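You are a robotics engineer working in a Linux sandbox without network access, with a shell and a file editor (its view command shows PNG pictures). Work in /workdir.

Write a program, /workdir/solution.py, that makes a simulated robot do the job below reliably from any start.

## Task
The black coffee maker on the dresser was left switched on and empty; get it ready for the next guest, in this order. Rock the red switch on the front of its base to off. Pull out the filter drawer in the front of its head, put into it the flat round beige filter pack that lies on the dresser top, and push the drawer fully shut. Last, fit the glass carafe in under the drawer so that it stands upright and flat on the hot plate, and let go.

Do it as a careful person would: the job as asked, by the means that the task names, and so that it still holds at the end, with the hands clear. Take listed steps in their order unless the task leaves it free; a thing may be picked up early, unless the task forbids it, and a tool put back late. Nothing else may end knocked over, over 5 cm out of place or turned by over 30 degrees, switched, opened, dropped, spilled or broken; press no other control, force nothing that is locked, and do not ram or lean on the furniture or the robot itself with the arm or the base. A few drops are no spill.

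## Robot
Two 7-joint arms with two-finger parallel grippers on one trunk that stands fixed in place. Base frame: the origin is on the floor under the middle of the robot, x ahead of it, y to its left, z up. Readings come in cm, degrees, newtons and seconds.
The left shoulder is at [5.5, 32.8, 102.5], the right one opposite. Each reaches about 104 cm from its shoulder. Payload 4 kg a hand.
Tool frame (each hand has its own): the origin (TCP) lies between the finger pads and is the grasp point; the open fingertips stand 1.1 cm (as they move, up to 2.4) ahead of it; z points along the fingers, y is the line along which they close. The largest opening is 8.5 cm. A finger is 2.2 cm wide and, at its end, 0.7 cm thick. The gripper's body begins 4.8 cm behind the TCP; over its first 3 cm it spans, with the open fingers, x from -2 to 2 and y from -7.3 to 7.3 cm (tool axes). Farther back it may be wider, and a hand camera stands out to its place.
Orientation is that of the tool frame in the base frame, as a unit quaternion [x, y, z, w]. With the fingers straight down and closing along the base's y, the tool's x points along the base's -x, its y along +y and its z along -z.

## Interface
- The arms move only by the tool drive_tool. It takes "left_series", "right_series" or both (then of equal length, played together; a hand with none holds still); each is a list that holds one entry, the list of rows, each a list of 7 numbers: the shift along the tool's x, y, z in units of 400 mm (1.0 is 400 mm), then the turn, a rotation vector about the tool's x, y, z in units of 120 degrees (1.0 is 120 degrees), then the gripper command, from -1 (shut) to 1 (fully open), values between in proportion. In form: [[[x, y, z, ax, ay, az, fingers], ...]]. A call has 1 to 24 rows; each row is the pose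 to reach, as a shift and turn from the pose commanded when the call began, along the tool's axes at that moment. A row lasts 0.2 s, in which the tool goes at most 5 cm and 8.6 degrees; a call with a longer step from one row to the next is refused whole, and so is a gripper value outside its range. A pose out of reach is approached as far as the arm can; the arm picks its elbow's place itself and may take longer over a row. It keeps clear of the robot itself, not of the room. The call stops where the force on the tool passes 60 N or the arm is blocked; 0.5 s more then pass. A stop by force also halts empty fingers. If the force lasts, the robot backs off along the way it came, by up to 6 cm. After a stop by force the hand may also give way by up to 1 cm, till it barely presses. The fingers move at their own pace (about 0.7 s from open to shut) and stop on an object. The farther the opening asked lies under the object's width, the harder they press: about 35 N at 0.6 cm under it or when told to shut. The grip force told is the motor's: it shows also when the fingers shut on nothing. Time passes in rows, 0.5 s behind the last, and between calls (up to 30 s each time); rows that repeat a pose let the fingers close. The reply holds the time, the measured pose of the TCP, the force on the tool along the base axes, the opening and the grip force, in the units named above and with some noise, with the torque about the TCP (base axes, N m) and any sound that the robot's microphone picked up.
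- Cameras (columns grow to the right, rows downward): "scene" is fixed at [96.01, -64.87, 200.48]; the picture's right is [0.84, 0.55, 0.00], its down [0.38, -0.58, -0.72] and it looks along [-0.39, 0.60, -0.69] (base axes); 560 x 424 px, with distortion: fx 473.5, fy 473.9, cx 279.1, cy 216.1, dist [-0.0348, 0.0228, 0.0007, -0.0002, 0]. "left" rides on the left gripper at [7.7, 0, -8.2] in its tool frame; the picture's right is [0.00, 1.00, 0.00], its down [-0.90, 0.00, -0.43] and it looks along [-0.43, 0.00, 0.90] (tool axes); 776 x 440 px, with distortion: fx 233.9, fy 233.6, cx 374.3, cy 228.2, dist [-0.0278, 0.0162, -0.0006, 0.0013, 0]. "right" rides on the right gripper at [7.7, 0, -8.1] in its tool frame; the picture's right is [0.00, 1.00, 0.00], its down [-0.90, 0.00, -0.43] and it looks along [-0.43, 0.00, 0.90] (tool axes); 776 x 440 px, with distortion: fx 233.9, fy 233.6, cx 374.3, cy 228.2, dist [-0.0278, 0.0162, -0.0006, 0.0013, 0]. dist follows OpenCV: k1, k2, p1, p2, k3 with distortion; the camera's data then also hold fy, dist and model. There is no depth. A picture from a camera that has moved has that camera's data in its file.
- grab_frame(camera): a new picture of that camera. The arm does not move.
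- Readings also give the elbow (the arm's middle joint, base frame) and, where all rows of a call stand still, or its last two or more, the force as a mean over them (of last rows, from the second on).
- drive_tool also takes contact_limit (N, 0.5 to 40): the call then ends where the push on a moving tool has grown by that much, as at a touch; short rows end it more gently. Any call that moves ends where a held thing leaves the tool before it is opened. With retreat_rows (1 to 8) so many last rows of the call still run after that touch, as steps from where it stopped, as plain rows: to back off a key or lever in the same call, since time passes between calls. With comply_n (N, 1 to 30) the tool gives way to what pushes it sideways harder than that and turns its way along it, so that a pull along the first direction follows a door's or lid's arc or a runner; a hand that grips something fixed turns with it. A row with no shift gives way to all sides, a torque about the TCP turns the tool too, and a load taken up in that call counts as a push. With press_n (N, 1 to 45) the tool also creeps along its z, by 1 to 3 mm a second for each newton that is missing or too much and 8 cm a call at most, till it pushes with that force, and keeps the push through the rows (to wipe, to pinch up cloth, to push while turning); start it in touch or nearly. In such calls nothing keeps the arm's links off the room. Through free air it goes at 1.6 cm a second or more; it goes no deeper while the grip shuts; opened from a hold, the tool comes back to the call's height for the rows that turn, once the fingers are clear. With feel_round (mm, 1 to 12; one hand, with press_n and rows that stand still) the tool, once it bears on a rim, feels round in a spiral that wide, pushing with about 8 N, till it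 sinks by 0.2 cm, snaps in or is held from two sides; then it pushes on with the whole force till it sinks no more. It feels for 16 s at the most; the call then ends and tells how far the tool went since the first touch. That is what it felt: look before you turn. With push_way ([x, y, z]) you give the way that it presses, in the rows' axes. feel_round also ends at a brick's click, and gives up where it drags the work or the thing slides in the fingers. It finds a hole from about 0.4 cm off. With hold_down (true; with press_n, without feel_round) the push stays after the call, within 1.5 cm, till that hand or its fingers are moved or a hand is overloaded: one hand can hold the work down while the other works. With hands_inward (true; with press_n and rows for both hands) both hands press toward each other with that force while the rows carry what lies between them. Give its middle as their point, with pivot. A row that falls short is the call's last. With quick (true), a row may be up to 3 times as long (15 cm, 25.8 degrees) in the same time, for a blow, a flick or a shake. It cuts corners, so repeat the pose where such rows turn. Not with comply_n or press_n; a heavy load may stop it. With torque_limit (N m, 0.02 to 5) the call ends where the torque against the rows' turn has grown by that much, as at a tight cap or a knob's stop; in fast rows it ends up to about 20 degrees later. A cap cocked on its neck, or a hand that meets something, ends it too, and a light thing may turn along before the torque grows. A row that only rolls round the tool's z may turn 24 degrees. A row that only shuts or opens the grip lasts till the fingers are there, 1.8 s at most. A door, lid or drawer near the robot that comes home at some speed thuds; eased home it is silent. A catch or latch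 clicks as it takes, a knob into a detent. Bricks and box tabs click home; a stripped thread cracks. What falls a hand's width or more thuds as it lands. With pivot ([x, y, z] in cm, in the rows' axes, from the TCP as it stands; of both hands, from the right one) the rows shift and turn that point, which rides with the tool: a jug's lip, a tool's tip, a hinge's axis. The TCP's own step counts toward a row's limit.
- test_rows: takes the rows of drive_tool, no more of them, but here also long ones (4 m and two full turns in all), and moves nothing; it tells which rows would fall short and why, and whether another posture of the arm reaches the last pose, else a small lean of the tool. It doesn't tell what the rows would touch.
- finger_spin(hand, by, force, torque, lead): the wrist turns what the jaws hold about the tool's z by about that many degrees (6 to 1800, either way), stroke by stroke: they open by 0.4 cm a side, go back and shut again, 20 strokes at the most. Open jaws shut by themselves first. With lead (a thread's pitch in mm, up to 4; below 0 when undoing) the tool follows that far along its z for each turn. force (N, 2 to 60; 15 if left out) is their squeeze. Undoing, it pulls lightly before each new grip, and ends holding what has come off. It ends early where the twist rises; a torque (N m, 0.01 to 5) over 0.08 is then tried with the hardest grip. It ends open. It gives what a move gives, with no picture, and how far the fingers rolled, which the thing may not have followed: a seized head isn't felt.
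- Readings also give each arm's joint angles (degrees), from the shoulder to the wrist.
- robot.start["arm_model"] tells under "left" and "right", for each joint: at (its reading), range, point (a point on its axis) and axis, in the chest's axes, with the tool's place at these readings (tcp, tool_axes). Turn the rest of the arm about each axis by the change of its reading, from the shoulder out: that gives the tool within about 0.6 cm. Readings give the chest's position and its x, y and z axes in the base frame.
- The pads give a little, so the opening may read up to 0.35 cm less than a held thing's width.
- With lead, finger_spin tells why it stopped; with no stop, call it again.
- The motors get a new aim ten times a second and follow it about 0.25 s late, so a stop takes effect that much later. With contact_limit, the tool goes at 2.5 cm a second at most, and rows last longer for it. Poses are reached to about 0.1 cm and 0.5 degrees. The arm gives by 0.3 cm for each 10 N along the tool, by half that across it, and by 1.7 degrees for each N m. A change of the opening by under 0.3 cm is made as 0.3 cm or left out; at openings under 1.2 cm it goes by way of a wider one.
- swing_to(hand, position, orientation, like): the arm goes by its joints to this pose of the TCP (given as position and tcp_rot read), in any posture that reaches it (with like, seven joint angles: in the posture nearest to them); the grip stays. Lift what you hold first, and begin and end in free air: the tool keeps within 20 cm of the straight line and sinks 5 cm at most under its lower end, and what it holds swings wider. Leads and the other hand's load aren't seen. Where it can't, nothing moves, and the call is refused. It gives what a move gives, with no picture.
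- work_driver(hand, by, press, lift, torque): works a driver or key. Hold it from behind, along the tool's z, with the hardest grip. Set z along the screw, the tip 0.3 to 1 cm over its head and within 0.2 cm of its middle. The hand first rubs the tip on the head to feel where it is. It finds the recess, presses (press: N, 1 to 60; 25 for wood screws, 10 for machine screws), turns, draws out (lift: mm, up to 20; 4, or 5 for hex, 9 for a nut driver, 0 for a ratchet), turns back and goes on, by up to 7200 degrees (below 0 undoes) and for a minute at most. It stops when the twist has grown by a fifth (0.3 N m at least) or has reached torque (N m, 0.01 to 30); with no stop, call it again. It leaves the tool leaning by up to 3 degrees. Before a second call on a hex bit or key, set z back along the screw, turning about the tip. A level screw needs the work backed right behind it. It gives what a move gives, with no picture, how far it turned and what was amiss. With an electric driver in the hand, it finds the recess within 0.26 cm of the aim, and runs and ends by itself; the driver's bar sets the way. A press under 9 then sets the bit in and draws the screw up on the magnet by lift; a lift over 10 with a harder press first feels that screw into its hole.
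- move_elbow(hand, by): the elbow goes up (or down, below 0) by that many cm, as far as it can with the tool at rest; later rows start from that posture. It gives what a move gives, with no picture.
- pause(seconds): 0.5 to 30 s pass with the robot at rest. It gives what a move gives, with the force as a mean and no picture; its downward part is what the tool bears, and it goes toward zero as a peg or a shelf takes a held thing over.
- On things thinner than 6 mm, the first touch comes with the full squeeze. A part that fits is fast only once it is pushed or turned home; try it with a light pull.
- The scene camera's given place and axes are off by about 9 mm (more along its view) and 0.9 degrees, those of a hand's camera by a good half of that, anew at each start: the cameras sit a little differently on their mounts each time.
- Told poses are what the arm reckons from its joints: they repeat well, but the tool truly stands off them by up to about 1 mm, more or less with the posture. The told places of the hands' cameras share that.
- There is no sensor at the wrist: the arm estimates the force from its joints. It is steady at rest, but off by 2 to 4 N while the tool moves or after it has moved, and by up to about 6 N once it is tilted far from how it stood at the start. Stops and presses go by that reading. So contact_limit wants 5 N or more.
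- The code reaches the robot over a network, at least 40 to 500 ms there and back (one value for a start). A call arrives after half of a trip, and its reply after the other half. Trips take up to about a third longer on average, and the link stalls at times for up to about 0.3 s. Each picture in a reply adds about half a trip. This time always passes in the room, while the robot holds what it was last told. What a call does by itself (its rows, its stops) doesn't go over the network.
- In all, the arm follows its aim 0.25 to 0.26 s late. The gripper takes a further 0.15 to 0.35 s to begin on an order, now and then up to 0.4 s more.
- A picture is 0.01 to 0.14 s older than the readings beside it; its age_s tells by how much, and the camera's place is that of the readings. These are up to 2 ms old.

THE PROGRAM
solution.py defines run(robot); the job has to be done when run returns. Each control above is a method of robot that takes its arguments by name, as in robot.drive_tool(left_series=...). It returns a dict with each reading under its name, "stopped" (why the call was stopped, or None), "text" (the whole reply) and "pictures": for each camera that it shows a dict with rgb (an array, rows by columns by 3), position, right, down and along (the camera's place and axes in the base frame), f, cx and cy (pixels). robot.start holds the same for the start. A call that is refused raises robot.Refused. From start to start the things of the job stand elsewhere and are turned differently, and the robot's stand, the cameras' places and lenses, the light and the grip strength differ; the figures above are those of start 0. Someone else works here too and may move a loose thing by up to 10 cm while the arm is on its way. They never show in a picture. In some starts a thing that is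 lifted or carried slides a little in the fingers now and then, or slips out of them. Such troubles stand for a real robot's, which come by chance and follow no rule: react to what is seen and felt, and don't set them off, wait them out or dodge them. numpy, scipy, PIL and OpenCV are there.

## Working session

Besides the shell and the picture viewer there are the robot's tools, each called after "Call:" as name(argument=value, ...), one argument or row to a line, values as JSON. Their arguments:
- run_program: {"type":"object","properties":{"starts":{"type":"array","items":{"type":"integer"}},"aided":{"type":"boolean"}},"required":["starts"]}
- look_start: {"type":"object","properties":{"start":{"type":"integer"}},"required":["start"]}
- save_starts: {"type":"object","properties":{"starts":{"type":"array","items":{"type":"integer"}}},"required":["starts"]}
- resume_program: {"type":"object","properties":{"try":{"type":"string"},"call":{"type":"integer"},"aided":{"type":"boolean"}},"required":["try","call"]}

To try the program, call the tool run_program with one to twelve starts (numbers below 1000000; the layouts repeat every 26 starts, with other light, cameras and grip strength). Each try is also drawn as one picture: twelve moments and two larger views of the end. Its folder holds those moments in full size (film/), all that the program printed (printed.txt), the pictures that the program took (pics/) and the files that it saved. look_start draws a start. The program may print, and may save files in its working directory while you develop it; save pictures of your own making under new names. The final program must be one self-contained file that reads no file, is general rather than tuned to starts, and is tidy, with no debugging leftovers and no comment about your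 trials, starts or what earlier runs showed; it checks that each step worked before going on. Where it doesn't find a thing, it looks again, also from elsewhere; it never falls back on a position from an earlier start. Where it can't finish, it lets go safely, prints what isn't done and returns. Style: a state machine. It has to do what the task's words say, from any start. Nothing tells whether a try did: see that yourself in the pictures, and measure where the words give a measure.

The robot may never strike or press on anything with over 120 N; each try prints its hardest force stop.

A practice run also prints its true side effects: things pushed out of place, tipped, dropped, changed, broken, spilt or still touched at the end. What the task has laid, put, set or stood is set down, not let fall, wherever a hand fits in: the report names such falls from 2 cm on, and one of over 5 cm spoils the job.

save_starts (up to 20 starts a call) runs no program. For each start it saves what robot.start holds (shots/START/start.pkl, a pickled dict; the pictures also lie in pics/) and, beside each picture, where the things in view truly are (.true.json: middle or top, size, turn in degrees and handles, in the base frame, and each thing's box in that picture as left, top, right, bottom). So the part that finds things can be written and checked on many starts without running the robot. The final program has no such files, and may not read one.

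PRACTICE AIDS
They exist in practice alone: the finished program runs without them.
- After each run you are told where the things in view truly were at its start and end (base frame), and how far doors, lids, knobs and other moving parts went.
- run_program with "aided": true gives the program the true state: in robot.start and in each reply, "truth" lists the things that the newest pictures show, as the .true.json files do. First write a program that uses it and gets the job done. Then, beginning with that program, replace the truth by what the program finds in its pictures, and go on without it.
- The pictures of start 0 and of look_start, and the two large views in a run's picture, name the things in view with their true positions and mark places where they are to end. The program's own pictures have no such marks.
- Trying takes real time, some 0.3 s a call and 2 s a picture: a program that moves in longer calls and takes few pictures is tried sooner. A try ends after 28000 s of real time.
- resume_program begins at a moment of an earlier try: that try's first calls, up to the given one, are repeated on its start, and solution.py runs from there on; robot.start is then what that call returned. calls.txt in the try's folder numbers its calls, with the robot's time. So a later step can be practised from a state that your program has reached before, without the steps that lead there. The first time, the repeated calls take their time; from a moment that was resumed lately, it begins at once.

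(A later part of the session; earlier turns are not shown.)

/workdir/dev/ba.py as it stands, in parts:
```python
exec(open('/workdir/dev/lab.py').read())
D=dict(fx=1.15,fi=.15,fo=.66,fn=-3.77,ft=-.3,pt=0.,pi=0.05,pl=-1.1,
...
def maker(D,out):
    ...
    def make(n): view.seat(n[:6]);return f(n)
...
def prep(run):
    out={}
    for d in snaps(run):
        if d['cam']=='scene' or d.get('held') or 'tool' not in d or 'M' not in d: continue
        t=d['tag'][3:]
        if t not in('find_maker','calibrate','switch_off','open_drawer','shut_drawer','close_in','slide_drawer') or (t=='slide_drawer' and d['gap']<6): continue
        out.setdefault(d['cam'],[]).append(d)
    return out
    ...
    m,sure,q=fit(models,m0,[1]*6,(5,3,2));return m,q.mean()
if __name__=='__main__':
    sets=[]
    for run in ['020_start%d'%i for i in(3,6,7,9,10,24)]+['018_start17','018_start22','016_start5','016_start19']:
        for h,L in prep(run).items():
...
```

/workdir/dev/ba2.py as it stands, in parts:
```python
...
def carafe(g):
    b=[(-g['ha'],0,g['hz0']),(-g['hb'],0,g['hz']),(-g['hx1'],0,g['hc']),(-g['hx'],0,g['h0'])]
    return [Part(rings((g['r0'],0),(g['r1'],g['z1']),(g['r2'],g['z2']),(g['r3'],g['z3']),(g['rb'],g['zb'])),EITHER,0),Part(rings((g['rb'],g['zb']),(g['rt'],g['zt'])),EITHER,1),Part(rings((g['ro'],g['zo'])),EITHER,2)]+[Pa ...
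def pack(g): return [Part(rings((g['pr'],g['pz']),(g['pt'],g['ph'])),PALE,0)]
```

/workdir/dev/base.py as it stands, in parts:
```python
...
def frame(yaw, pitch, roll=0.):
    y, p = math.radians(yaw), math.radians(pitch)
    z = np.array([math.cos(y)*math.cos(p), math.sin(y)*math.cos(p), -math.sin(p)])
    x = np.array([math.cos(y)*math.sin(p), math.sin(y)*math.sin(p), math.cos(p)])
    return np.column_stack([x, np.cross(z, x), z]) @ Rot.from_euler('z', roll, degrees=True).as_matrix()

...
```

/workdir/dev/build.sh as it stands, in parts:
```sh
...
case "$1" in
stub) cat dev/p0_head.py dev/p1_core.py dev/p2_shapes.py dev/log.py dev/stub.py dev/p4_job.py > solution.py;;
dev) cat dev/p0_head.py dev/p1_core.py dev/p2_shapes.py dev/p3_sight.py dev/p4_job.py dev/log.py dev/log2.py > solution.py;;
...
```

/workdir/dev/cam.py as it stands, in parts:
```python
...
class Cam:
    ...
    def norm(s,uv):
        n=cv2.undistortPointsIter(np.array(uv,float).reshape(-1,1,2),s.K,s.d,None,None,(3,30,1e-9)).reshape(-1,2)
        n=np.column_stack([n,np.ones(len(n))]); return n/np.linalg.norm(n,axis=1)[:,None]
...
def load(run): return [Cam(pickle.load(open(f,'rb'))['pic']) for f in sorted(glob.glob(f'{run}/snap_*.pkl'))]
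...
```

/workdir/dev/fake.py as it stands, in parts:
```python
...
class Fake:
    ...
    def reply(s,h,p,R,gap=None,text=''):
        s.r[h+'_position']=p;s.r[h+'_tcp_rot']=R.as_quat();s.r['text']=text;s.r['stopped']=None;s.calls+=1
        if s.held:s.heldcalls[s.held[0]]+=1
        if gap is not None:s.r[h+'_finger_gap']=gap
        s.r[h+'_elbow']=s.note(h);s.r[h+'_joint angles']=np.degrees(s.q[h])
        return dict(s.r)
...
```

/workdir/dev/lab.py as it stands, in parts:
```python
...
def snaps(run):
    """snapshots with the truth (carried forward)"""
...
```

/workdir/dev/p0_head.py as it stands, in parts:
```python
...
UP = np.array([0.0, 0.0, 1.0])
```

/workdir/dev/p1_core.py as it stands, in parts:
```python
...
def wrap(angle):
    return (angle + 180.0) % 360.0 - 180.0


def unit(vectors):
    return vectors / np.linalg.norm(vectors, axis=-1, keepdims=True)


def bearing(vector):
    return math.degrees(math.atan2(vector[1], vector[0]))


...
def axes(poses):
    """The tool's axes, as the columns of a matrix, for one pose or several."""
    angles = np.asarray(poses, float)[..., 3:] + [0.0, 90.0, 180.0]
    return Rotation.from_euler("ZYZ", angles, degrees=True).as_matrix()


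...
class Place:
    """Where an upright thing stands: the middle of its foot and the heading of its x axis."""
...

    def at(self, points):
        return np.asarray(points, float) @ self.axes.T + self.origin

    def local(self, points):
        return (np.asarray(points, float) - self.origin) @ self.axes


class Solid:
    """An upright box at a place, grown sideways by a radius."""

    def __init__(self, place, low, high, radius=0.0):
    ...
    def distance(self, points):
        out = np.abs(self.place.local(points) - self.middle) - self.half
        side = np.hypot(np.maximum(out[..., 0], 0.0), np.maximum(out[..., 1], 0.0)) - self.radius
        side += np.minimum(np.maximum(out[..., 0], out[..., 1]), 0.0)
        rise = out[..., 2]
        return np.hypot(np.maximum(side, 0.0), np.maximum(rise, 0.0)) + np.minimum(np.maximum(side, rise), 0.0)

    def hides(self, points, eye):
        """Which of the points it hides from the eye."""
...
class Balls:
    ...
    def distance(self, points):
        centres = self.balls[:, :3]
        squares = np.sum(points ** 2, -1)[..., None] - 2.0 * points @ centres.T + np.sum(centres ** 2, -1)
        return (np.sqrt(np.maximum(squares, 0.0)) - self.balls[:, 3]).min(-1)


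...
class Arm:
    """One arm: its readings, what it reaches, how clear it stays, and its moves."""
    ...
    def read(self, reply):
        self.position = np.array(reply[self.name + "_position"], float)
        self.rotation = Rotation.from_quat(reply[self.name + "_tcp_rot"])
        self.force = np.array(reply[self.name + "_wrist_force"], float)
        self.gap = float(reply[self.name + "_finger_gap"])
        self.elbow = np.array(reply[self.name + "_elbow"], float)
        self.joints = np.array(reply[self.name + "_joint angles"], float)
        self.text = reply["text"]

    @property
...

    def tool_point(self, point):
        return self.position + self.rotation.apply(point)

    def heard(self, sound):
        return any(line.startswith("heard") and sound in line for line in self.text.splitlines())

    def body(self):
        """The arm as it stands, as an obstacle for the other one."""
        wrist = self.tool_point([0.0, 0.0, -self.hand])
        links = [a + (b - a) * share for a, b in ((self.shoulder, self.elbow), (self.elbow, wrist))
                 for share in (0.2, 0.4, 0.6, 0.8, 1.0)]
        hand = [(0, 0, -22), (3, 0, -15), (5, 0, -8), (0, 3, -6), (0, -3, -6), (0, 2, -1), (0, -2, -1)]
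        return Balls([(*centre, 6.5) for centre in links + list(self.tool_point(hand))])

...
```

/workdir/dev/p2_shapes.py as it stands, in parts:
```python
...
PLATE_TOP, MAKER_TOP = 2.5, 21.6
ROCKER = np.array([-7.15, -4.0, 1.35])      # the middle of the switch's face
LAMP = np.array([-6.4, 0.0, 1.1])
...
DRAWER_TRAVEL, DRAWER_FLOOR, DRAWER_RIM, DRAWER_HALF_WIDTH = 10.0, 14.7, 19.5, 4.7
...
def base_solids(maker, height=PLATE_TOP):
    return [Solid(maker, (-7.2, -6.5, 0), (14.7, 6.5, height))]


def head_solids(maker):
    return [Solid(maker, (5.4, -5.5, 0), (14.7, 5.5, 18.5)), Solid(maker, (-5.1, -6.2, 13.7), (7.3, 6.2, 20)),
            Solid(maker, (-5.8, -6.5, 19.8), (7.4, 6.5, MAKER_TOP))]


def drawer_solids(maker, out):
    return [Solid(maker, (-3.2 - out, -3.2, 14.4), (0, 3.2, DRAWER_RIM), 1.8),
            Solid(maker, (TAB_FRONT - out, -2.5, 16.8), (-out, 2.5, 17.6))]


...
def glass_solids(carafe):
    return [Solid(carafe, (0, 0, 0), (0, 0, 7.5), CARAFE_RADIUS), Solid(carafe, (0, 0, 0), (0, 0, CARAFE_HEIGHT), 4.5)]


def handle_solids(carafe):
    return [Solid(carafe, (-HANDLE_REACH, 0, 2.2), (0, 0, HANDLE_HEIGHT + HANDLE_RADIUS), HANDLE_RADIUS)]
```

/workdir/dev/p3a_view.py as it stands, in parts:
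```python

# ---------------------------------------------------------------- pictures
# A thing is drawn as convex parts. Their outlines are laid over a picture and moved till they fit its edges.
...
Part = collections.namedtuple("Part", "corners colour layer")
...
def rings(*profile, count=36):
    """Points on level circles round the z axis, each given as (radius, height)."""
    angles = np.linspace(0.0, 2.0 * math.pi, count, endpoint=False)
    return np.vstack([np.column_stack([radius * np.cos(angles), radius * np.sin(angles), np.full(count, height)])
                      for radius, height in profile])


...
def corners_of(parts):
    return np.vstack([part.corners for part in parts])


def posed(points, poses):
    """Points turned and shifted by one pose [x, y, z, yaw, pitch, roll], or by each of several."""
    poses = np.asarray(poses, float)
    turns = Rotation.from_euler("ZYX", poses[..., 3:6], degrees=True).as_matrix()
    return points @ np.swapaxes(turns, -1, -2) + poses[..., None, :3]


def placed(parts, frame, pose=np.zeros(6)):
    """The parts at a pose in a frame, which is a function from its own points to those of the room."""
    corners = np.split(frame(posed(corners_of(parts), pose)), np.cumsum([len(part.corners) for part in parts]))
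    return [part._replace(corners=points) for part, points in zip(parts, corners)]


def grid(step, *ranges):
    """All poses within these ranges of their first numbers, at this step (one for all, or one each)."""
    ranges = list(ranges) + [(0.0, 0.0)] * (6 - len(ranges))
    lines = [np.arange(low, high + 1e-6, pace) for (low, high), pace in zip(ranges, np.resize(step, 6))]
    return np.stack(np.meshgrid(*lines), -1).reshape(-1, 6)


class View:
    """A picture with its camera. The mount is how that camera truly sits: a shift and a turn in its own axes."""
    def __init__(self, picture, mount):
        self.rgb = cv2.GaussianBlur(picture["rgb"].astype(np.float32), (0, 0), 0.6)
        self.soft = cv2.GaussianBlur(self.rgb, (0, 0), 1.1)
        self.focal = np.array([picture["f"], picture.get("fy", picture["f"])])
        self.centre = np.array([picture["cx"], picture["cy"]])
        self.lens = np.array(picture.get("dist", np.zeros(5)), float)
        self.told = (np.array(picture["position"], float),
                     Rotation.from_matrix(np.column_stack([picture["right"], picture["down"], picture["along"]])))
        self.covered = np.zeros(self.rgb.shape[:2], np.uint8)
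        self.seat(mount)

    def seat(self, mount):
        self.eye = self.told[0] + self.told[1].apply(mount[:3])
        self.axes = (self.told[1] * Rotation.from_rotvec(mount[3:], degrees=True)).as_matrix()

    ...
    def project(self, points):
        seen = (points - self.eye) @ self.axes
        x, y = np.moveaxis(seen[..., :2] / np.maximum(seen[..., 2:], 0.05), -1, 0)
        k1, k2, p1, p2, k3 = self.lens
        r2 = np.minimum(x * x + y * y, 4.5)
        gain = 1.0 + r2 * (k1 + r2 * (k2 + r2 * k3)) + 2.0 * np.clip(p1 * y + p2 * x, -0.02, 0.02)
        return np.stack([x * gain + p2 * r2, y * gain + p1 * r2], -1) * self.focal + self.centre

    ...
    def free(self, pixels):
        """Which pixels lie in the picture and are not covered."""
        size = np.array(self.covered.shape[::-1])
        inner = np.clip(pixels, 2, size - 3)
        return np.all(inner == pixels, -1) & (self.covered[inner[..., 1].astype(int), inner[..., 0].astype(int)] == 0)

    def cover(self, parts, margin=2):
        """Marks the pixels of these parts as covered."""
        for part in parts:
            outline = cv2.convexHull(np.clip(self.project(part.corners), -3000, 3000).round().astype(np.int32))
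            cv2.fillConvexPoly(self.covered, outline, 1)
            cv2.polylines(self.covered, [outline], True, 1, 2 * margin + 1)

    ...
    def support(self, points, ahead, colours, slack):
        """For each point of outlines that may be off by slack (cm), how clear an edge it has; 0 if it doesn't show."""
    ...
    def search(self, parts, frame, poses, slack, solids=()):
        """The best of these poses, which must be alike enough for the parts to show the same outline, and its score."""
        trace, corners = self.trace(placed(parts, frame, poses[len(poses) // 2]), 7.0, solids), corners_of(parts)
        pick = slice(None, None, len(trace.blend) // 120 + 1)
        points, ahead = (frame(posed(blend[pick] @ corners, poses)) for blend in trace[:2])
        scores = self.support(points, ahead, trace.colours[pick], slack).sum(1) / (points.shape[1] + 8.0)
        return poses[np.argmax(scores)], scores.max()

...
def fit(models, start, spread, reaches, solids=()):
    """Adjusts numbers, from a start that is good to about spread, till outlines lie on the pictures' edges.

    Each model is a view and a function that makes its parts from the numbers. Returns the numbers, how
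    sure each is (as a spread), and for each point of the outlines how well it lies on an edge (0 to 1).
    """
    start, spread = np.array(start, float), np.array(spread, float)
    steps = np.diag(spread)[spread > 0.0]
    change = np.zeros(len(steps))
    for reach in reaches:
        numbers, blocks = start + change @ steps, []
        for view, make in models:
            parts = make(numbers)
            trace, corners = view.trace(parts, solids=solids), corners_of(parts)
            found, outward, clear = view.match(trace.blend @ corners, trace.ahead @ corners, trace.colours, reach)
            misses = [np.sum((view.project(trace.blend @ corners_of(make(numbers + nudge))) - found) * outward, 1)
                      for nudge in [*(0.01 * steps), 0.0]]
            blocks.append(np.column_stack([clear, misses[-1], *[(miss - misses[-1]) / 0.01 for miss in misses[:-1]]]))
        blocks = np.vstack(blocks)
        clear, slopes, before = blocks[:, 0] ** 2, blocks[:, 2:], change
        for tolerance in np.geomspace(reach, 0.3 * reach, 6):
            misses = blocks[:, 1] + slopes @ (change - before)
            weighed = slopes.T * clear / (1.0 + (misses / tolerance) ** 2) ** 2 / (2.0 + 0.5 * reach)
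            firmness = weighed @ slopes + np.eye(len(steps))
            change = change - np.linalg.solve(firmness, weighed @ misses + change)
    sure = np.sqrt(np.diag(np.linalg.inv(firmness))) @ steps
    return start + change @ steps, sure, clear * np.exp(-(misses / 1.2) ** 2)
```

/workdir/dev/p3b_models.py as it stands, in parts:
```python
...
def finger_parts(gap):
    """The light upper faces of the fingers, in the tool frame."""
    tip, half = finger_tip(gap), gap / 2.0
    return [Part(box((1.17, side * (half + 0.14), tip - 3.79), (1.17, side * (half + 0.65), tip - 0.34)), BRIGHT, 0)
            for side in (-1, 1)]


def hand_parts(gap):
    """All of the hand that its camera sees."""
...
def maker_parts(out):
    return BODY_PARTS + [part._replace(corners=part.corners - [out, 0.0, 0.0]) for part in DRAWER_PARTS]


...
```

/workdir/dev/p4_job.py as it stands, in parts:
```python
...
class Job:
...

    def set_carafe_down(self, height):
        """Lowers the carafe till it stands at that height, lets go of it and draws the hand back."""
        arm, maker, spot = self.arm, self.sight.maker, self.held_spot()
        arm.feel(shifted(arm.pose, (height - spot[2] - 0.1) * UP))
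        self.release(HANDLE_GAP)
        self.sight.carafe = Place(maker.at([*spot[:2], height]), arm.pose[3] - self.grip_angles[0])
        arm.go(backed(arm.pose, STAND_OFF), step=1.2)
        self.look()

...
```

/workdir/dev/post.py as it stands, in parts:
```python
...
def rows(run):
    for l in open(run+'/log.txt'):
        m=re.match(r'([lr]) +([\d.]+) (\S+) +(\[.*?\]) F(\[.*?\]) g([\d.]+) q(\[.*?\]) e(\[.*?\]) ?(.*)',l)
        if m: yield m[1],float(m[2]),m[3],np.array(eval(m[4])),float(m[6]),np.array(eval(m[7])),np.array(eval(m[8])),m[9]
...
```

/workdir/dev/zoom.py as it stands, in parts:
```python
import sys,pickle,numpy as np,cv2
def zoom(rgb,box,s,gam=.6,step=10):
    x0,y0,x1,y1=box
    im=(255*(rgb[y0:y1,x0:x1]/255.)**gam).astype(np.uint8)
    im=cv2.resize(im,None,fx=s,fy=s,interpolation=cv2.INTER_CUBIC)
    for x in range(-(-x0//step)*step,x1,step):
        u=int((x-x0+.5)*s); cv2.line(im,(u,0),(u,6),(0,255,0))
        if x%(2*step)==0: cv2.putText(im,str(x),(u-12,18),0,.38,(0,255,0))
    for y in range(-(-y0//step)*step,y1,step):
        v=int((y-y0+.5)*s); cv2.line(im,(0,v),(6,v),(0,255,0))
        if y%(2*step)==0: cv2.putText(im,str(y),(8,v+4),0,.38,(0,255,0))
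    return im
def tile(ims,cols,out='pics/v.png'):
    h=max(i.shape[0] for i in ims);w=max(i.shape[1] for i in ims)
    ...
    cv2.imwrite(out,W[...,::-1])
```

```bash
cd /workdir; cat > dev/p3c_sight.py <<'E'


# ---------------------------------------------------------------- finding the things

MOUNT_SPREAD = [0.3, 0.3, 0.4, 0.6, 0.6, 0.6]
MAKER_FITS, PACK_FITS, CARAFE_FITS = 0.42, 0.6, 0.45
KNOWN_PLACE_BONUS = 0.1
DRESSER_TOP = (-30.0, 24.0), (-45.0, 40.0)

Sighting = collections.namedtuple("Sighting", "quality place out")


def share(quality, least):
    """How well an outline fits, from 0 to 1. One with few points counts for less, with under least for nothing."""
    return quality.sum() / (len(quality) + least / 4.0) if len(quality) >= least else 0.0


def seated(view, make):
    """A model for fit whose last six numbers are the mount of the view's camera."""
    def parts(numbers):
        view.seat(numbers[-6:])
        return make(numbers)
    return view, parts


def seat_by_fingers(view, fingers):
    """A first mount for a hand's camera, from where its own fingers show."""
    parts = placed(fingers, lambda points: (points - view.eye) @ view.axes)
    shifts = grid([0.12, 0.12, 0.25, 1, 1, 1], (-1.68, 1.68), (-1.68, 1.68), (-3.0, 3.0))
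    shift, _ = view.search(parts, lambda points: points @ view.axes.T + view.eye, shifts, 0.12)
    return fit([seated(view, lambda _: fingers)], -shift, [0.3, 0.3, 0.4, 0.0, 0.0, 0.0], (4, 2))[0]


def maker_model(place):
    """Makes the machine's parts from the numbers x, y, z, turn and out."""
    return lambda numbers: placed(maker_parts(numbers[4]), place.at, np.r_[numbers[:4], 0.0, 0.0])


def fit_maker(view, place, out, spread, solids=()):
    numbers, quality = fit([(view, maker_model(place))], [0.0, 0.0, 0.0, 0.0, out], spread, (6, 4, 2.5, 2), solids)
    return Sighting(share(quality, 40), place.moved(numbers), float(np.clip(numbers[4], 0.0, DRAWER_TRAVEL)))


def red_spots(view):
    """The middles of the reddest patches."""
    red, green, blue = np.moveaxis(view.soft, -1, 0)
    redness = (red - 2.0 * green + blue) / (red + 40.0) * (view.covered == 0)
    peaks = np.argwhere((redness == cv2.dilate(redness, np.ones((15, 15), np.uint8))) & (redness > 0.2))
    spots = []
    for peak in sorted(map(tuple, peaks), key=lambda peak: -redness[peak])[:5]:
        labels = cv2.connectedComponents((redness > 0.6 * redness[peak]).astype(np.uint8))[1]
        spots.append(np.argwhere(labels == labels[peak]).mean(0)[::-1])
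    return spots


def find_maker(view):
    """Takes each red patch for the switch, and tries at what distance and turn the rest of the machine fits."""
    tries = []
    for ray, turn in itertools.product([view.ray(spot) for spot in red_spots(view)], range(-75, 76, 6)):
        front = Place(view.eye, bearing(ray) + turn)
        poses = np.pad(np.outer(np.geomspace(25.0, 110.0, 100), ray @ front.axes) - ROCKER, ((0, 0), (0, 3)))
        pose, score = view.search(maker_parts(0.0), front.at, poses, 0.6)
        tries.append((score, front.moved(pose)))
    tries.sort(key=lambda entry: -entry[0])
    sightings = [fit_maker(view, place, 0.0, [2.0, 2.0, 2.0, 4.0, 0.0]) for _, place in tries[:4]]
    return max(sightings, key=lambda sighting: sighting.quality, default=Sighting(0.0, None, 0.0))


def drawer_position(view, maker, expected, solids):
    """How far out the drawer is: as expected, unless the machine's outline clearly tells otherwise."""
    def score(out):
        parts = placed(maker_parts(out), maker.at)
        trace, corners = view.trace(parts, 3.0, solids), corners_of(parts)
        return np.sum(view.support(trace.blend @ corners, trace.ahead @ corners, trace.colours, 0.3) - 0.35)
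    score_there, there = max((score(out), out) for out in np.arange(0.0, DRAWER_TRAVEL + 0.1, 0.5))
    return there if score_there > score(expected) + 6.0 else expected


def likely_spots(view, maker, spots, ring, count):
    """The spots of the machine's frame where the arcs of a round thing fit best, with -x toward the camera."""
    points, ahead, colours = ring
    pixels = view.project(maker.at(spots[:, :3] + points[0, 2] * UP))
    spots = spots[np.all((pixels > -20) & (pixels < np.array(view.covered.shape[::-1]) + 20), 1)]
    if not len(spots):
        return []
    away = spots[:, :3] - maker.local(view.eye)
    spots[:, 3] = np.degrees(np.arctan2(away[:, 1], away[:, 0]))
    scores = view.support(maker.at(posed(points, spots)), maker.at(posed(ahead, spots)), colours, 0.45).mean(1)
    best = []
    while len(best) < count and scores.max() > 0.1:
        best.append(spots[np.argmax(scores)])
        scores[np.linalg.norm(spots[:, :3] - best[-1][:3], axis=1) < 2.0] = 0.0
    return best


def fit_pack(view, maker, pose, solids):
    pose, quality = fit([(view, lambda pose: placed(PACK_PARTS, maker.at, pose))], pose,
                        [1.0, 1.0, 0.05 if pose[2] < 1.0 else 0.3, 0.0, 0.0, 0.0], (6, 3.5, 2), solids)
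    return Sighting(share(quality, 10), maker.moved(pose), None)


def fit_carafe(view, maker, pose, solids):
    """First the glass, then which way the handle points, then both."""
    def adjust(parts, pose, turn, reaches):
        return fit([(view, lambda pose: placed(parts, maker.at, pose))], pose, [1.0, 1.0, 0.03, turn, 0.0, 0.0], reaches, solids)
    pose, _ = adjust(GLASS_PARTS, pose, 0.0, (5, 3))
    turns = [view.search(HANDLE_PARTS, maker.at, pose + grid(2.0, *[(0, 0)] * 3, (turn, turn + 18)), 0.4, solids)
             for turn in range(0, 360, 20)]
    pose, quality = adjust(CARAFE_PARTS, max(turns, key=lambda turn: turn[1])[0], 6.0, (4, 2.5, 2))
    return Sighting(share(quality, 40), maker.moved(pose), None)


class Sight:
    """What is known of the things, kept up to date from pictures; seen names those that the last picture showed."""

    def __init__(self, robot):
        self.robot = robot
        self.maker = self.pack = self.carafe = self.lamp_on = None
        self.out, self.lean, self.seen = 0.0, 0.0, set()
        self.mounts, self.surveyed, self.survey = {"scene": np.zeros(6)}, set(), None
        self.hold, self.slip = None, np.zeros(6)

    def calibrated(self, arm):
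        return arm.name in self.surveyed

    def begin_calibration(self):
        self.survey = []

    def end_calibration(self, arm):
        self.surveyed.add(arm.name)
        self.survey = None

    def take_hold(self, arm):
        """Notes how the carafe sits in the hand that has just gripped it."""
        self.hold = placed(placed(CARAFE_PARTS, self.carafe.at), arm.local)
        self.hold_axes = arm.local(self.carafe.at(np.vstack([np.zeros(3), np.eye(3)])))
        self.slip = np.zeros(6)

    def look(self, arm=None, held=None):
        """Takes a picture with an arm's camera, or else with the scene camera."""
        camera = arm.name if arm else "scene"
        picture = self.robot.grab_frame(camera=camera)["pictures"][camera]
        self.seen, self.lamp_on = set(), None
        if camera not in self.mounts:
            self.mounts[camera] = seat_by_fingers(View(picture, np.zeros(6)), placed(finger_parts(arm.gap), arm.at))
        view = View(picture, self.mounts[camera])
        if arm:
            view.cover(placed(hand_parts(arm.gap), arm.at))
            if held == "carafe":
                self.follow_held_carafe(view, arm)
            if held == "pack":
                view.cover(placed([Part(arm.load[:, :3], None, 0)], arm.at), 25)
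            self.follow_maker(view, self.calibrated(arm), held)
        if self.survey is not None and "maker" in self.seen:
            self.survey += [(view, None), (View(picture, self.mounts[camera]), placed(finger_parts(arm.gap), arm.at))]
            self.fit_mount(camera)
        if self.maker and not held:
            self.find_carafe(view)
            self.find_pack(view)
            self.read_lamp(view)

    def carafe_solids(self):
        return glass_solids(self.carafe) + handle_solids(self.carafe) if self.carafe else []

    def maker_solids(self):
        return head_solids(self.maker) + drawer_solids(self.maker, self.out)

    def follow_maker(self, view, exact, held):
        solids = self.carafe_solids()
        if self.maker is None:
            best = find_maker(view)
        else:
            spread = [0.4, 0.4, 0.0, 1.0, 0.4] if exact else [1.0, 1.0, 1.0, 2.0, 0.2]
            best = fit_maker(view, self.maker, self.out, spread, solids)
            shifts = [grid(0.4, (-3.6, 3.6), (-2.0, 2.0), (0.0, 0.0) if exact else (-1.6, 1.6)),
                      grid([0.6, 0.6, 1, 7], (-12, 12), (-12, 12), (0, 0), (-14, 14))]
            for poses in shifts:
                if 0.0 < best.quality < MAKER_FITS + 0.1:
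                    place = self.maker.moved(view.search(maker_parts(self.out), self.maker.at, poses, 0.4, solids)[0])
                    other = fit_maker(view, place, self.out, spread, solids)
                    best = other if other.quality > max(best.quality, MAKER_FITS) + 0.08 else best
            if exact and not held and best.quality > MAKER_FITS - 0.15:
                out = drawer_position(view, best.place, best.out, solids)
                best = best if out == best.out else fit_maker(view, best.place, out, spread, solids)
        self.quality = best.quality
        if best.quality > MAKER_FITS:
            self.maker, self.out = best.place, best.out
            self.seen.add("maker")

    def fit_mount(self, camera):
        """Fits a camera's mount and the machine's place together, to the machine and the fingers in all its views."""
        models = [seated(view, (lambda _, parts=parts: parts) if parts else maker_model(self.maker))
                  for view, parts in self.survey]
        numbers, _ = fit(models, np.r_[0.0, 0.0, 0.0, 0.0, self.out, self.mounts[camera]],
                         [1.0, 1.0, 1.0, 2.0, 0.2] + MOUNT_SPREAD, (8, 5, 3, 2, 2), self.carafe_solids())
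        self.maker, self.mounts[camera] = self.maker.moved(numbers), numbers[5:]
        self.survey[-2][0].seat(numbers[5:])
        for thing in filter(None, (self.pack, self.carafe)):
            thing.origin[2] += numbers[2]

    def locate(self, name, view, heights, spots, ring, fit_thing, enough, solids):
        """Looks for a loose thing where it was, and wherever else the picture shows something like it."""
        sightings, known = [], getattr(self, name)
        if known:
            x, y, z = self.maker.local(known.origin)
            z = min(heights, key=lambda height: abs(height - z))
            near = likely_spots(view, self.maker, grid(0.3, (x - 1.2, x + 1.2), (y - 1.2, y + 1.2), (z, z)), ring, 1)
            for pose in [np.array([x, y, z, 0.0, 0.0, 0.0])] + near:
                sighting = fit_thing(view, self.maker, pose, solids)
                sightings.append((sighting.quality + KNOWN_PLACE_BONUS, sighting.place))
        if not any(quality > enough + 0.15 for quality, _ in sightings):
            sightings += [fit_thing(view, self.maker, pose, solids)[:2] for pose in likely_spots(view, self.maker, spots, ring, 4)]
        quality, place = max(sightings, key=lambda sighting: sighting[0], default=(0.0, None))
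        setattr(self, name + "_quality", quality)
        if quality > enough:
            setattr(self, name, place)
            self.seen.add(name)

    def find_carafe(self, view):
        spots = np.vstack([grid(0.5, *DRESSER_TOP), grid(0.5, (-4, 1), (-3, 3), (PLATE_TOP, PLATE_TOP))])
        inside = base_solids(self.maker)[0].distance(self.maker.at(spots[:, :3] + UP)) < 3.0
        spots = spots[~inside | (spots[:, 2] > 0.0)]
        self.locate("carafe", view, (0.0, PLATE_TOP), spots, CARAFE_ARCS, fit_carafe, CARAFE_FITS, self.maker_solids())

    def find_pack(self, view):
        tops = {0.0: DRESSER_TOP, PLATE_TOP: ((-6, 2), (-6, 6)), MAKER_TOP: ((-6, 7), (-6, 6)),
                DRAWER_FLOOR: ((-self.out - 1.5, -self.out + 1.5), (-1.5, 1.5))}
        spots = np.vstack([grid(0.5, *ranges, (height, height)) for height, ranges in tops.items()])
        walls = [Solid(self.maker, (x - self.out, y, 14.5), (-x - self.out if y else x + 0.3 - self.out, y + 0.3, DRAWER_RIM))
                 for x, y in ((-4.9, -5.0), (-4.9, 4.7))] + [Solid(self.maker, (-5 - self.out, -5, 14.5), (-4.7 - self.out, 5, DRAWER_RIM)),
                                                           Solid(self.maker, (-5 - self.out, -5, 14.4), (5 - self.out, 5, DRAWER_FLOOR))]
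        self.locate("pack", view, list(tops), spots, PACK_ARCS, fit_pack, PACK_FITS,
                    head_solids(self.maker) + walls + self.carafe_solids())

    def read_lamp(self, view):
        spots = self.maker.at(LAMP + grid(0.15, (0, 0), (-0.15, 0.15), (-0.15, 0.15))[:, :3])
        pixels = view.project(spots)
        hidden = any(solid.hides(spots, view.eye).any() for solid in self.maker_solids() + self.carafe_solids())
        self.glow = None
        if "maker" in self.seen and view.free(pixels).all() and not hidden:
            self.glow = view.colours(pixels)[:, 0].max()
            self.lamp_on = bool(self.glow > 130.0)

    def follow_held_carafe(self, view, arm):
        """Finds how the carafe hangs now: it may slide along the pads, and turn between them."""
        def hanging(slip):
            return placed(self.hold, arm.at, slip)
        solids = self.maker_solids()
        slides = grid([0.4, 1, 0.4, 1, 2.5, 1], (-2.8, 2.8), (0, 0), (-2.0, 2.0), (0, 0), (-20, 20))
        results = [fit([(view, hanging)], slip, [0.6, 0.15, 0.6, 3.0, 5.0, 3.0], (6, 4, 2.5, 2), solids)
                   for slip in (self.slip, view.search(self.hold, arm.at, self.slip + slides, 0.3, solids)[0])]
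        slip, quality = max(results, key=lambda result: share(result[1], 40))
        self.carafe_quality = share(quality, 40)
        if share(quality, 40) > CARAFE_FITS - KNOWN_PLACE_BONUS:
            self.slip = slip
            self.seen.add("carafe")
        origin, ahead, _, above = arm.at(posed(self.hold_axes, self.slip))
        self.carafe = Place(origin, bearing(ahead - origin))
        self.lean = math.degrees(math.acos(min(above[2] - origin[2], 1.0)))
E
python - <<'E'
s=open('dev/p3a_view.py').read()
s=s.replace('''Returns the numbers, how
    sure each is (as a spread), and for each point of the outlines how well it lies on an edge (0 to 1).''','''Returns the numbers
    and, for each point of the outlines, how well it lies on an edge (0 to 1).''')
s=s.replace('''    sure = np.sqrt(np.diag(np.linalg.inv(firmness))) @ steps
    return start + change @ steps, sure, clear''','''    return start + change @ steps, clear''')
s=s.replace('''    ranges = list(ranges) + [(0.0, 0.0)] * (6 - len(ranges))''','''    ranges = list(ranges) + [(0.0, 0.0)] * (6 - len(ranges))''')
open('dev/p3a_view.py','w').write(s)
s=open('dev/p1_core.py').read()
s=s.replace('''        return (np.asarray(points, float) - self.origin) @ self.axes
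''','''        return (np.asarray(points, float) - self.origin) @ self.axes

    def moved(self, change):
        """The place at [x, y, z, yaw] of this one's frame."""
        return Place(self.at(change[:3]), self.yaw + change[3])
''')
s=s.replace('''    def tool_point(self, point):
        return self.position + self.rotation.apply(point)

    def heard(self, sound):
        return any(line.startswith("heard") and sound in line for line in self.text.splitlines())
''','''    def at(self, points):
        """Where points of the tool frame are in the room."""
        return np.asarray(points, float) @ self.rotation.as_matrix().T + self.position

    def local(self, points):
        return (points - self.position) @ self.rotation.as_matrix()
''').replace("self.tool_point(","self.at(").replace('        self.text = reply["text"]\n','')
s=s.replace('''def unit(vectors):
    return vectors / np.linalg.norm(vectors, axis=-1, keepdims=True)


''','')
open('dev/p1_core.py','w').write(s)
E
cat > dev/replay.py <<'E'
exec(open('/workdir/dev/lab.py').read())
class R:
    def grab_frame(s,camera): return {'pictures':{camera:s.d['pic']}}
def replay(run,verbose=True,hook=None):
    r=R();S=Sight(r);arm=Arm.__new__(Arm);L=snaps(run);prev=None;rows=[]
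    for i,d in enumerate(L):
        r.d=d;tag=d['tag'][3:].lstrip('_');held=d.get('held')
        if d['cam']!='scene': arm.name=d['cam'];arm.position=d['position'];arm.rotation=Rotation.from_quat(d['quat']);arm.gap=d['gap']
        if tag=='calibrate' and S.survey is None: S.begin_calibration();cal=d['cam']
        if tag!='calibrate' and S.survey is not None: S.surveyed.add(cal);S.survey=None
        M=d['M']
        if tag=='slide_drawer' and d['gap']<6: S.out=d['out']+(.2 if 0<d['out']<10 else 0)
        if held=='pack': arm.load=np.column_stack([arm.local(d['P'].at(rings((2.8,.7),count=12))),np.full(12,.9)])
        if prev and prev.get('held')=='pack' and not held and M.local(d['P'].origin)[2]>10: S.pack=Place(M.at([-d['out'],0,14.7]))
        if prev and prev.get('held')=='carafe' and not held: S.carafe=Place(d['C'].origin+[.3,.2,0],d['C'].yaw)
        if held=='carafe' and prev.get('held')!='carafe':
            S.carafe=Place(d['C'].origin,d['C'].yaw);S.take_hold(arm)
        S.pack_quality=S.carafe_quality=S.quality=0;S.glow=None
        t=time.time();S.look(None if d['cam']=='scene' else arm,held);t=time.time()-t
        f=lambda v:'['+' '.join('%5.2f'%x for x in v)+']'
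        row=dict(run=run,tag=d['tag'],cam=d['cam'],seen=set(S.seen),t=t,mq=S.quality,pq=S.pack_quality,cq=S.carafe_quality,cal=d['cam'] in S.surveyed,held=held,glow=S.glow,on=d['on'],names=d['names'],tilt=d['tilt'],lean=S.lean,
            me=S.maker and np.r_[M.local(S.maker.origin),wrap(S.maker.yaw-M.yaw),S.out-d['out']],pe=S.pack and d['P'] and (S.pack.origin-d['P'].origin),ce=S.carafe and np.r_[S.carafe.origin-d['C'].origin,wrap(S.carafe.yaw-d['C'].yaw)],
            pd=d['P'] and np.linalg.norm(d['P'].origin-d['pic']['position']),cd=np.linalg.norm(d['C'].origin-d['pic']['position']))
        rows.append(row)
        if verbose: print(d['tag'][:14].ljust(14),d['cam'][0],'M%.2f'%S.quality,f(row['me']) if 'maker' in S.seen else '-'*31,'P%.2f'%S.pack_quality,f(row['pe'][:2]) if 'pack' in S.seen else '-'*13,'C%.2f'%S.carafe_quality,f(row['ce']) if 'carafe' in S.seen else '-'*25,S.glow and int(S.glow),'%.1fs'%t,'%.0f/%.0f'%(S.lean,d['tilt']) if held=='carafe' else '',flush=True)
        if hook: hook(S,d,arm)
        prev=d
    if verbose: print(S.mounts)
    return rows
if __name__=='__main__':
    for run in sys.argv[1:]: replay(run)
E
export OMP_NUM_THREADS=1; python dev/replay.py 020_start7
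```

```text
00_find_maker  l M0.71 [ 0.52  0.24  0.30  1.01  0.00] P0.81 [ 0.45  0.20] C0.75 [ 0.76  0.20  0.30 -0.02] 209 1.9s 
01_find_maker  r M0.68 [ 0.10  0.73  0.25  0.48  0.02] P0.91 [-0.13  0.65] C0.69 [-0.04  0.46  0.25 -0.42] 227 0.5s 
02_calibrate   l M0.78 [ 0.30 -0.12  0.05  0.26  0.01] P0.37 ------------- C0.85 [ 0.42 -0.12  0.06 -0.21] 202 0.3s 
03_calibrate   l M0.77 [-0.02  0.01  0.19 -0.10  0.05] P0.37 ------------- C0.28 ------------------------- 214 0.7s 
04_calibrate   l M0.83 [-0.06 -0.02  0.14  0.01  0.03] P0.16 ------------- C0.85 [-0.04  0.01  0.15  0.22] 220 0.4s 
05_switch_off  l M0.78 [-0.05 -0.03  0.14 -0.04  0.00] P0.23 ------------- C0.78 [-0.00  0.04  0.15  0.06] 250 0.4s 
06_switch_off  l M0.80 [-0.02 -0.03  0.14  0.08  0.05] P1.01 [-0.04 -0.06] C0.42 ------------------------- 233 0.5s 
07_switch_off  l M0.85 [-0.02 -0.03  0.14  0.05  0.04] P1.01 [-0.05 -0.06] C0.43 ------------------------- 49 0.5s 
08_slide_drawe l M0.88 [-0.08 -0.02  0.14  0.17  0.00] P0.20 ------------- C0.87 [-0.00  0.01  0.14  1.07] None 0.3s 
09_slide_drawe l M0.85 [-0.08 -0.01  0.14  0.09 -0.41] P0.32 ------------- C0.83 [-0.01  0.02  0.14  1.24] None 0.3s 
10_slide_drawe l M0.80 [-0.12  0.02  0.14 -0.01 -0.04] P0.18 ------------- C0.87 [-0.00  0.03  0.14  0.62] None 0.3s 
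11_slide_drawe l M0.70 [ 0.07 -0.01  0.14 -0.00  0.00] P0.21 ------------- C0.88 [-0.02 -0.02  0.16 -0.08] 42 0.3s 
12_open_drawer l M0.78 [-0.03  0.03  0.14 -0.04  0.00] P0.30 ------------- C0.90 [-0.03  0.01  0.15  0.03] 30 0.3s 
13_close_in    l M0.76 [-0.12 -0.01  0.14 -0.40 -0.05] P1.03 [-0.01  0.03] C0.85 [ 0.03  0.11  0.14 -0.01] 30 0.2s 
14_close_in    l M0.69 [-0.05  0.03  0.14 -0.16 -0.05] P1.03 [-0.04 -0.01] C0.82 [-0.03  0.06  0.15 -0.39] 35 0.2s 
15_close_in    l M0.67 [ 0.02 -0.00  0.14 -0.15 -0.05] P1.02 [ 0.00 -0.01] C0.80 [-0.00 -0.04  0.14 -0.64] 35 0.2s 
16_lower_pack  l M0.54 [-0.00  0.23  0.14 -0.36 -0.11] P0.00 ------------- C0.00 ------------------------- None 0.0s 
17_lower_pack  l M0.53 [-0.05  0.20  0.14 -0.60 -0.14] P1.03 [-0.02  0.03] C0.83 [ 0.02  0.11  0.14 -0.29] None 0.2s 
18_slide_drawe l M0.77 [-0.01  0.01  0.14 -0.12  0.00] P0.30 ------------- C0.91 [-0.03 -0.01  0.15  0.06] 41 0.4s 
19_slide_drawe l M0.80 [-0.11  0.03  0.14  0.07 -0.06] P0.45 ------------- C0.88 [-0.03  0.02  0.14  0.56] None 0.3s 
20_slide_drawe l M0.85 [-0.14 -0.01  0.14  0.04 -0.45] P0.31 ------------- C0.78 [-0.02  0.03  0.14 -3.64] None 0.3s 
21_slide_drawe l M0.84 [-0.07  0.00  0.14 -0.04  0.20] P0.50 ------------- C0.27 ------------------------- None 0.6s 
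22_shut_drawer l M0.79 [-0.07  0.09  0.14 -0.10  0.00] P0.41 ------------- C0.88 [ 0.04  0.14  0.14 -0.16] 51 0.3s 
23_close_in    l M0.72 [-0.07 -0.00  0.14 -0.34  0.00] P0.44 ------------- C0.87 [ 0.01  0.09  0.14 -0.20] None 0.4s 
24_close_in    l M0.64 [-0.12 -0.01  0.14 -0.70  0.00] P0.40 ------------- C0.86 [ 0.00  0.14  0.14 -0.04] None 0.3s 
25_close_in    l M0.00 ------------------------------- P0.38 ------------- C0.85 [ 0.00  0.13  0.13 -0.07] None 0.2s 
26_slide_caraf l M0.76 [ 0.04 -0.02  0.14 -0.10  0.05] P0.00 ------------- C0.65 [-0.44  0.00  0.02  0.60] None 0.1s 3/4
27_slide_caraf l M0.72 [ 0.04 -0.04  0.14 -0.11  0.12] P0.00 ------------- C0.62 [-0.44 -0.09  0.10  0.56] None 0.2s 4/4
28_slide_caraf l M0.72 [ 0.03 -0.05  0.14 -0.05  0.13] P0.00 ------------- C0.62 [-0.51 -0.08  0.07  0.53] None 0.1s 4/4
29_slide_caraf l M0.79 [-0.02 -0.01  0.14 -0.08  0.08] P0.00 ------------- C0.64 [-0.67 -0.26 -0.04  0.45] None 0.1s 7/7
30_slide_caraf l M0.63 [-0.07  0.00  0.14 -0.22  0.09] P0.00 ------------- C0.64 [-0.65 -0.20 -0.04  0.44] None 0.1s 7/7
31_set_carafe_ l M0.72 [-0.19 -0.04  0.14 -0.34  0.00] P0.40 ------------- C0.74 [-0.13 -0.07  0.14  0.56] 42 0.4s 
{'scene': array([0., 0., 0., 0., 0., 0.]), 'left': array([-0.28,  0.4 , -1.71, -0.5 ,  0.36,  0.39]), 'right': array([ 0.42, -0.59,  1.48,  0.  ,  0.  ,  0.  ])}
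```

```bash
cd /workdir; cat > dev/stats.py <<'E'
import os;os.environ['OMP_NUM_THREADS']='1';os.environ['OPENBLAS_NUM_THREADS']='1'
__name__='x';exec(open('/workdir/dev/replay.py').read());cv2.setNumThreads(1)
import multiprocessing as mp
__name__='__main__'
def job(run):
    try: return replay(run,False)
    except Exception as e:
        import traceback;print(run,traceback.format_exc()[-600:]);return []
runs=sys.argv[1:] or ['020_start%d'%i for i in(3,6,7,9,10,24)]+['018_start17','018_start22','019_start6','016_start5','016_start19']
with mp.get_context('fork').Pool(2) as p: rows=sum(p.map(job,runs,1),[])
pickle.dump(rows,open('/tmp/rows.pkl','wb'))
def nm(r): return (r['run']+' '+r['tag'][:16]+' '+r['cam'][0])
C=[r for r in rows if r['cal']]
E=np.array([r['me'] for r in C if 'maker' in r['seen']]);print('maker',len(E),'mean',E.mean(0),'sd',E.std(0),'max',np.abs(E).max(0))
for key,n,e in(('pack','pq','pe'),('carafe','cq','ce')):
    A=[r for r in C if key in r['seen'] and not r['held'] and r[e] is not None and r['tilt']<2];E=np.array([r[e] for r in A]);ok=np.hypot(E[:,0],E[:,1])<1.5
    near=np.array([r[key[0]+'d']<22 for r in A])&ok
    print(key,len(E),'sd',E[ok].std(0),'max',np.abs(E[ok]).max(0),'near mean',E[near].mean(0),'max',np.abs(E[near]).max(0))
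    q=np.array([r[n] for r in rows if key not in r['seen']]);print('  unseen q',np.percentile(q,[50,90,99]),'seen q',np.percentile([r[n] for r in A],[0,2,10,50]))
for r in rows:
    m=[];tag=r['tag'][3:].lstrip('_')
    if 'maker' in r['seen'] and (np.abs(r['me'])>np.array([.35,.35,.25,1.2,.5])*(1 if r['cal'] else 4)).any(): m.append(f"M {r['me']} q{r['mq']:.2f}")
    if 'maker' not in r['seen'] and tag not in('close_in','search'): m.append(f"M unseen q{r['mq']:.2f}")
    if 'pack' in r['seen'] and r['pe'] is not None and np.abs(r['pe']).max()>(.45 if r['cal'] else 2): m.append(f"P {r['pe']} q{r['pq']:.2f}")
    if 'carafe' in r['seen'] and r['tilt']<2 and (np.abs(r['ce'])>np.array([.45,.45,.4,6])*(1 if r['cal'] else 4)).any(): m.append(f"C {r['ce']} q{r['cq']:.2f}")
    if tag=='close_in' and not r['seen']&{'pack','carafe'}: m.append(f"nothing {r['pq']:.2f} {r['cq']:.2f}")
    if r['held']=='carafe' and ('carafe' not in r['seen'] or abs(r['lean']-r['tilt'])>2): m.append(f"held q{r['cq']:.2f} lean {r['lean']:.0f}/{r['tilt']}")
    if tag=='set_carafe_down' and 'carafe' not in r['seen']: m.append(f"C unseen {r['cq']:.2f}")
    if tag=='lower_pack' and not r['held'] and 'pack' not in r['seen']: m.append(f"P unseen {r['pq']:.2f}")
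    if m: print(nm(r),*m)
print('glow on',np.percentile([r['glow'] for r in rows if r['glow'] and r['on']],[0,5,50]),'off',np.percentile([r['glow'] for r in rows if r['glow'] and not r['on']],[50,95,100]),'time',np.percentile([r['t'] for r in rows],[50,95,100]))
E
time python dev/stats.py
```

```text
maker 322 mean [ 0.04  0.05 -0.01  0.    0.09] sd [0.19 0.11 0.09 0.28 0.39] max [1.48 0.52 0.2  0.98 1.59]
pack 85 sd [0.06 0.06 0.07] max [0.41 0.15 0.22] near mean [ 0.    0.02 -0.01] max [0.1  0.15 0.22]
  unseen q [0.26 0.42 0.5 ] seen q [0.6  0.8  0.93 1.02]
carafe 206 sd [ 0.11  0.11  0.08 24.61] max [  0.39   0.41   0.21 158.17] near mean [0.06 0.06 0.1  0.95] max [0.06 0.06 0.1  0.95]
  unseen q [0.23 0.33 0.43] seen q [0.47 0.54 0.62 0.73]
020_start6 03_calibrate l C [   0.1     0.      0.05 -106.6 ] q0.52
020_start6 14_close_in l C [  0.05  -0.06   0.09 -71.86] q0.73
020_start6 15_close_in l C [  0.06  -0.02   0.1  -25.33] q0.66
020_start6 26_close_in r M [ 0.46  0.48 -0.16  0.14  0.  ] q0.58
020_start6 27_close_in r M [ 0.49  0.52 -0.16 -0.03  0.  ] q0.55
020_start6 28_slide_carafe_ r M [ 1.48  0.25 -0.16 -0.14  0.  ] q0.51
020_start6 29_slide_carafe_ r M [ 1.47  0.26 -0.16 -0.28  0.  ] q0.60
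020_start6 30_slide_carafe_ r M [ 1.24  0.23 -0.16 -0.38  0.  ] q0.63
020_start6 31_slide_carafe_ r M [ 1.04  0.23 -0.16 -0.52  0.  ] q0.56
020_start6 32_slide_carafe_ r M [ 0.81  0.24 -0.16 -0.6   0.  ] q0.58
020_start6 33_set_carafe_do r C [  -0.01    0.09   -0.16 -137.17] q0.57
020_start9 14_close_in l C [ -0.01  -0.09   0.1  143.08] q0.57
020_start9 15_close_in l C [ -0.01  -0.03   0.08 -76.47] q0.65
020_start9 26_close_in r M [0.21 0.38 0.   0.3  0.  ] q0.73
020_start9 27_close_in r M [0.24 0.42 0.   0.31 0.02] q0.74
020_start9 33_set_carafe_do r C [  -0.15    0.11    0.01 -139.1 ] q0.67
020_start10 06_switch_off l C [  0.16   0.11  -0.04 -74.9 ] q0.67
020_start10 07_switch_off l C [  0.17   0.1   -0.04 -74.16] q0.66
020_start10 14_close_in l C [  0.24   0.09  -0.09 -70.32] q0.51
020_start10 15_close_in l C [  0.25   0.01  -0.09 -72.8 ] q0.57
020_start10 20_slide_drawer l M [-0.01  0.11 -0.1   0.58 -0.55] q0.78
020_start24 13_close_in l C [  0.12   0.02   0.07 -64.15] q0.76
020_start24 16_search l C [   0.14    0.05    0.07 -158.17] q0.47
020_start24 17_close_in l C [ 0.16 -0.06  0.07 23.76] q0.71
018_start17 25_close_in r M [-0.24 -0.08  0.02 -0.02  1.59] q0.48 P [-0.97 -1.87  6.81] q0.60
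018_start17 26_close_in r M [-0.19 -0.05  0.02 -0.11  1.45] q0.68
018_start17 27_close_in r M [-0.2   0.    0.02 -0.34  1.54] q0.67
018_start17 28_slide_carafe_ r M [0.06 0.17 0.02 0.35 1.54] q0.76
018_start17 29_set_carafe_do r M [-0.11  0.2   0.02  0.21  1.54] q0.76
018_start17 30_close_in r M [0.04 0.16 0.02 0.39 1.54] q0.74
018_start17 31_close_in r M [0.04 0.19 0.02 0.44 1.54] q0.70
018_start17 32_close_in r M [-0.17  0.19  0.02  0.23  1.54] q0.68
018_start17 33_slide_carafe_ r M [-0.03  0.13  0.02  0.33  1.54] q0.74
018_start17 34_set_carafe_do r M [0.   0.16 0.02 0.43 1.54] q0.72
018_start17 35_close_in r M [0.1  0.19 0.02 0.52 1.54] q0.75
018_start17 36_close_in r M [-0.01  0.17  0.02  0.36  1.54] q0.71
018_start17 37_close_in r M [-0.17  0.17  0.02  0.2   1.54] q0.71
018_start17 38_slide_carafe_ r M [-0.02  0.16  0.02  0.22  1.54] q0.76
018_start17 39_slide_carafe_ r M [-0.04  0.12  0.02  0.27  1.54] q0.71
018_start17 40_slide_carafe_ r M [-0.06  0.15  0.02  0.25  1.54] q0.71
018_start17 41_slide_carafe_ r M [-0.14  0.11  0.02  0.1   1.47] q0.64
018_start17 42_slide_carafe_ r M [-0.18  0.12  0.02 -0.    1.39] q0.72
018_start22 00_find_maker l M unseen q0.27
018_start22 01_find_maker r M unseen q0.29
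018_start22 04_close_in r M [-0.28 -0.03  0.07 -0.05  1.04] q0.55
018_start22 05_close_in r M [-0.06 -0.01  0.07  0.03  1.03] q0.57
018_start22 06_close_in r M [0.02 0.04 0.07 0.17 0.95] q0.65
018_start22 07_set_carafe_do r M [0.16 0.17 0.07 0.62 0.95] q0.70
018_start22 08_switch_off r M [-0.12  0.1   0.07  0.09  0.95] q0.76
018_start22 09_switch_off r M [-0.04  0.12  0.07  0.24  0.61] q0.78
018_start22 10_switch_off r M [-0.03  0.09  0.07  0.13  0.66] q0.79
018_start22 22_slide_drawer r C [-0.05  0.1   0.07  9.24] q0.67
019_start6 03_calibrate l C [   0.1     0.04    0.02 -108.03] q0.50
019_start6 14_close_in l C [  0.1   -0.04   0.07 -70.  ] q0.71
019_start6 15_close_in l C [  0.08  -0.03   0.08 -26.03] q0.69
019_start6 26_close_in r M [ 0.53  0.44 -0.2   0.44  0.  ] q0.55
019_start6 27_close_in r M [ 0.57  0.49 -0.2   0.39  0.  ] q0.57
019_start6 28_slide_carafe_ r held q0.31 lean 0/11
019_start6 30_close_in r M [ 0.59  0.19 -0.2   0.2   0.  ] q0.51
019_start6 31_close_in r M [ 0.54  0.19 -0.2  -0.02  0.  ] q0.60
019_start6 32_close_in r M [ 0.47  0.19 -0.2  -0.25  0.  ] q0.68
016_start5 04_calibrate l C [ -0.03  -0.17  -0.11 -99.82] q0.45
016_start5 05_switch_off l C [ -0.    -0.15  -0.11 -22.98] q0.62
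016_start19 14_close_in l C [ 0.14 -0.05  0.07  7.51] q0.63
016_start19 19_close_in l C [ 0.13  0.03 -0.02  7.15] q0.56
016_start19 20_close_in l C [  0.15  -0.07  -0.01 -20.51] q0.52
glow on [169.54 188.19 224.66] off [ 38.69  63.32 117.79] time [0.35 0.79 2.24]
real	1m29.538s
user	2m37.901s
sys	0m5.715s
```

```bash
cd /workdir; cat > dev/show.py <<'E'
__name__='x';exec(open('/workdir/dev/replay.py').read())
ims=[]
for a in sys.argv[1:]:
    run,ns=a.split(':');ns=[int(n) for n in ns.split(',')]
    def hook(S,d,arm):
        if int(d['tag'].split('_')[0]) in ns:
            v=View(d['pic'],S.mounts[d['cam']]);v.cover(placed(hand_parts(arm.gap),arm.at));im=(255*(d['pic']['rgb']/255.)**.7).astype(np.uint8).copy()
            car=placed(S.hold,arm.at,S.slip) if d.get('held')=='carafe' else S.carafe and placed(CARAFE_PARTS,S.carafe.at)
            for parts,sol,col in((placed(maker_parts(S.out),S.maker.at),S.carafe_solids(),(0,255,0)),(car,S.maker_solids(),(0,200,255)),(S.pack and placed(PACK_PARTS,S.pack.at),[],(255,0,255))):
                if parts:
                    tr=v.trace(parts,5.,sol)
                    for p in v.project(tr.blend@corners_of(parts)): cv2.circle(im,tuple((p*8).astype(int)),7,col,-1,cv2.LINE_AA,3)
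            cv2.putText(im,run+' '+d['tag'],(5,430),0,.5,(0,255,0));ims.append(im)
    replay(run,False,hook)
tile(ims,2)
E
OMP_NUM_THREADS=1 python dev/show.py 020_start6:14,26,28,33 018_start17:25 018_start22:4 019_start6:28 020_start10:6
```

```text
(no output)
```

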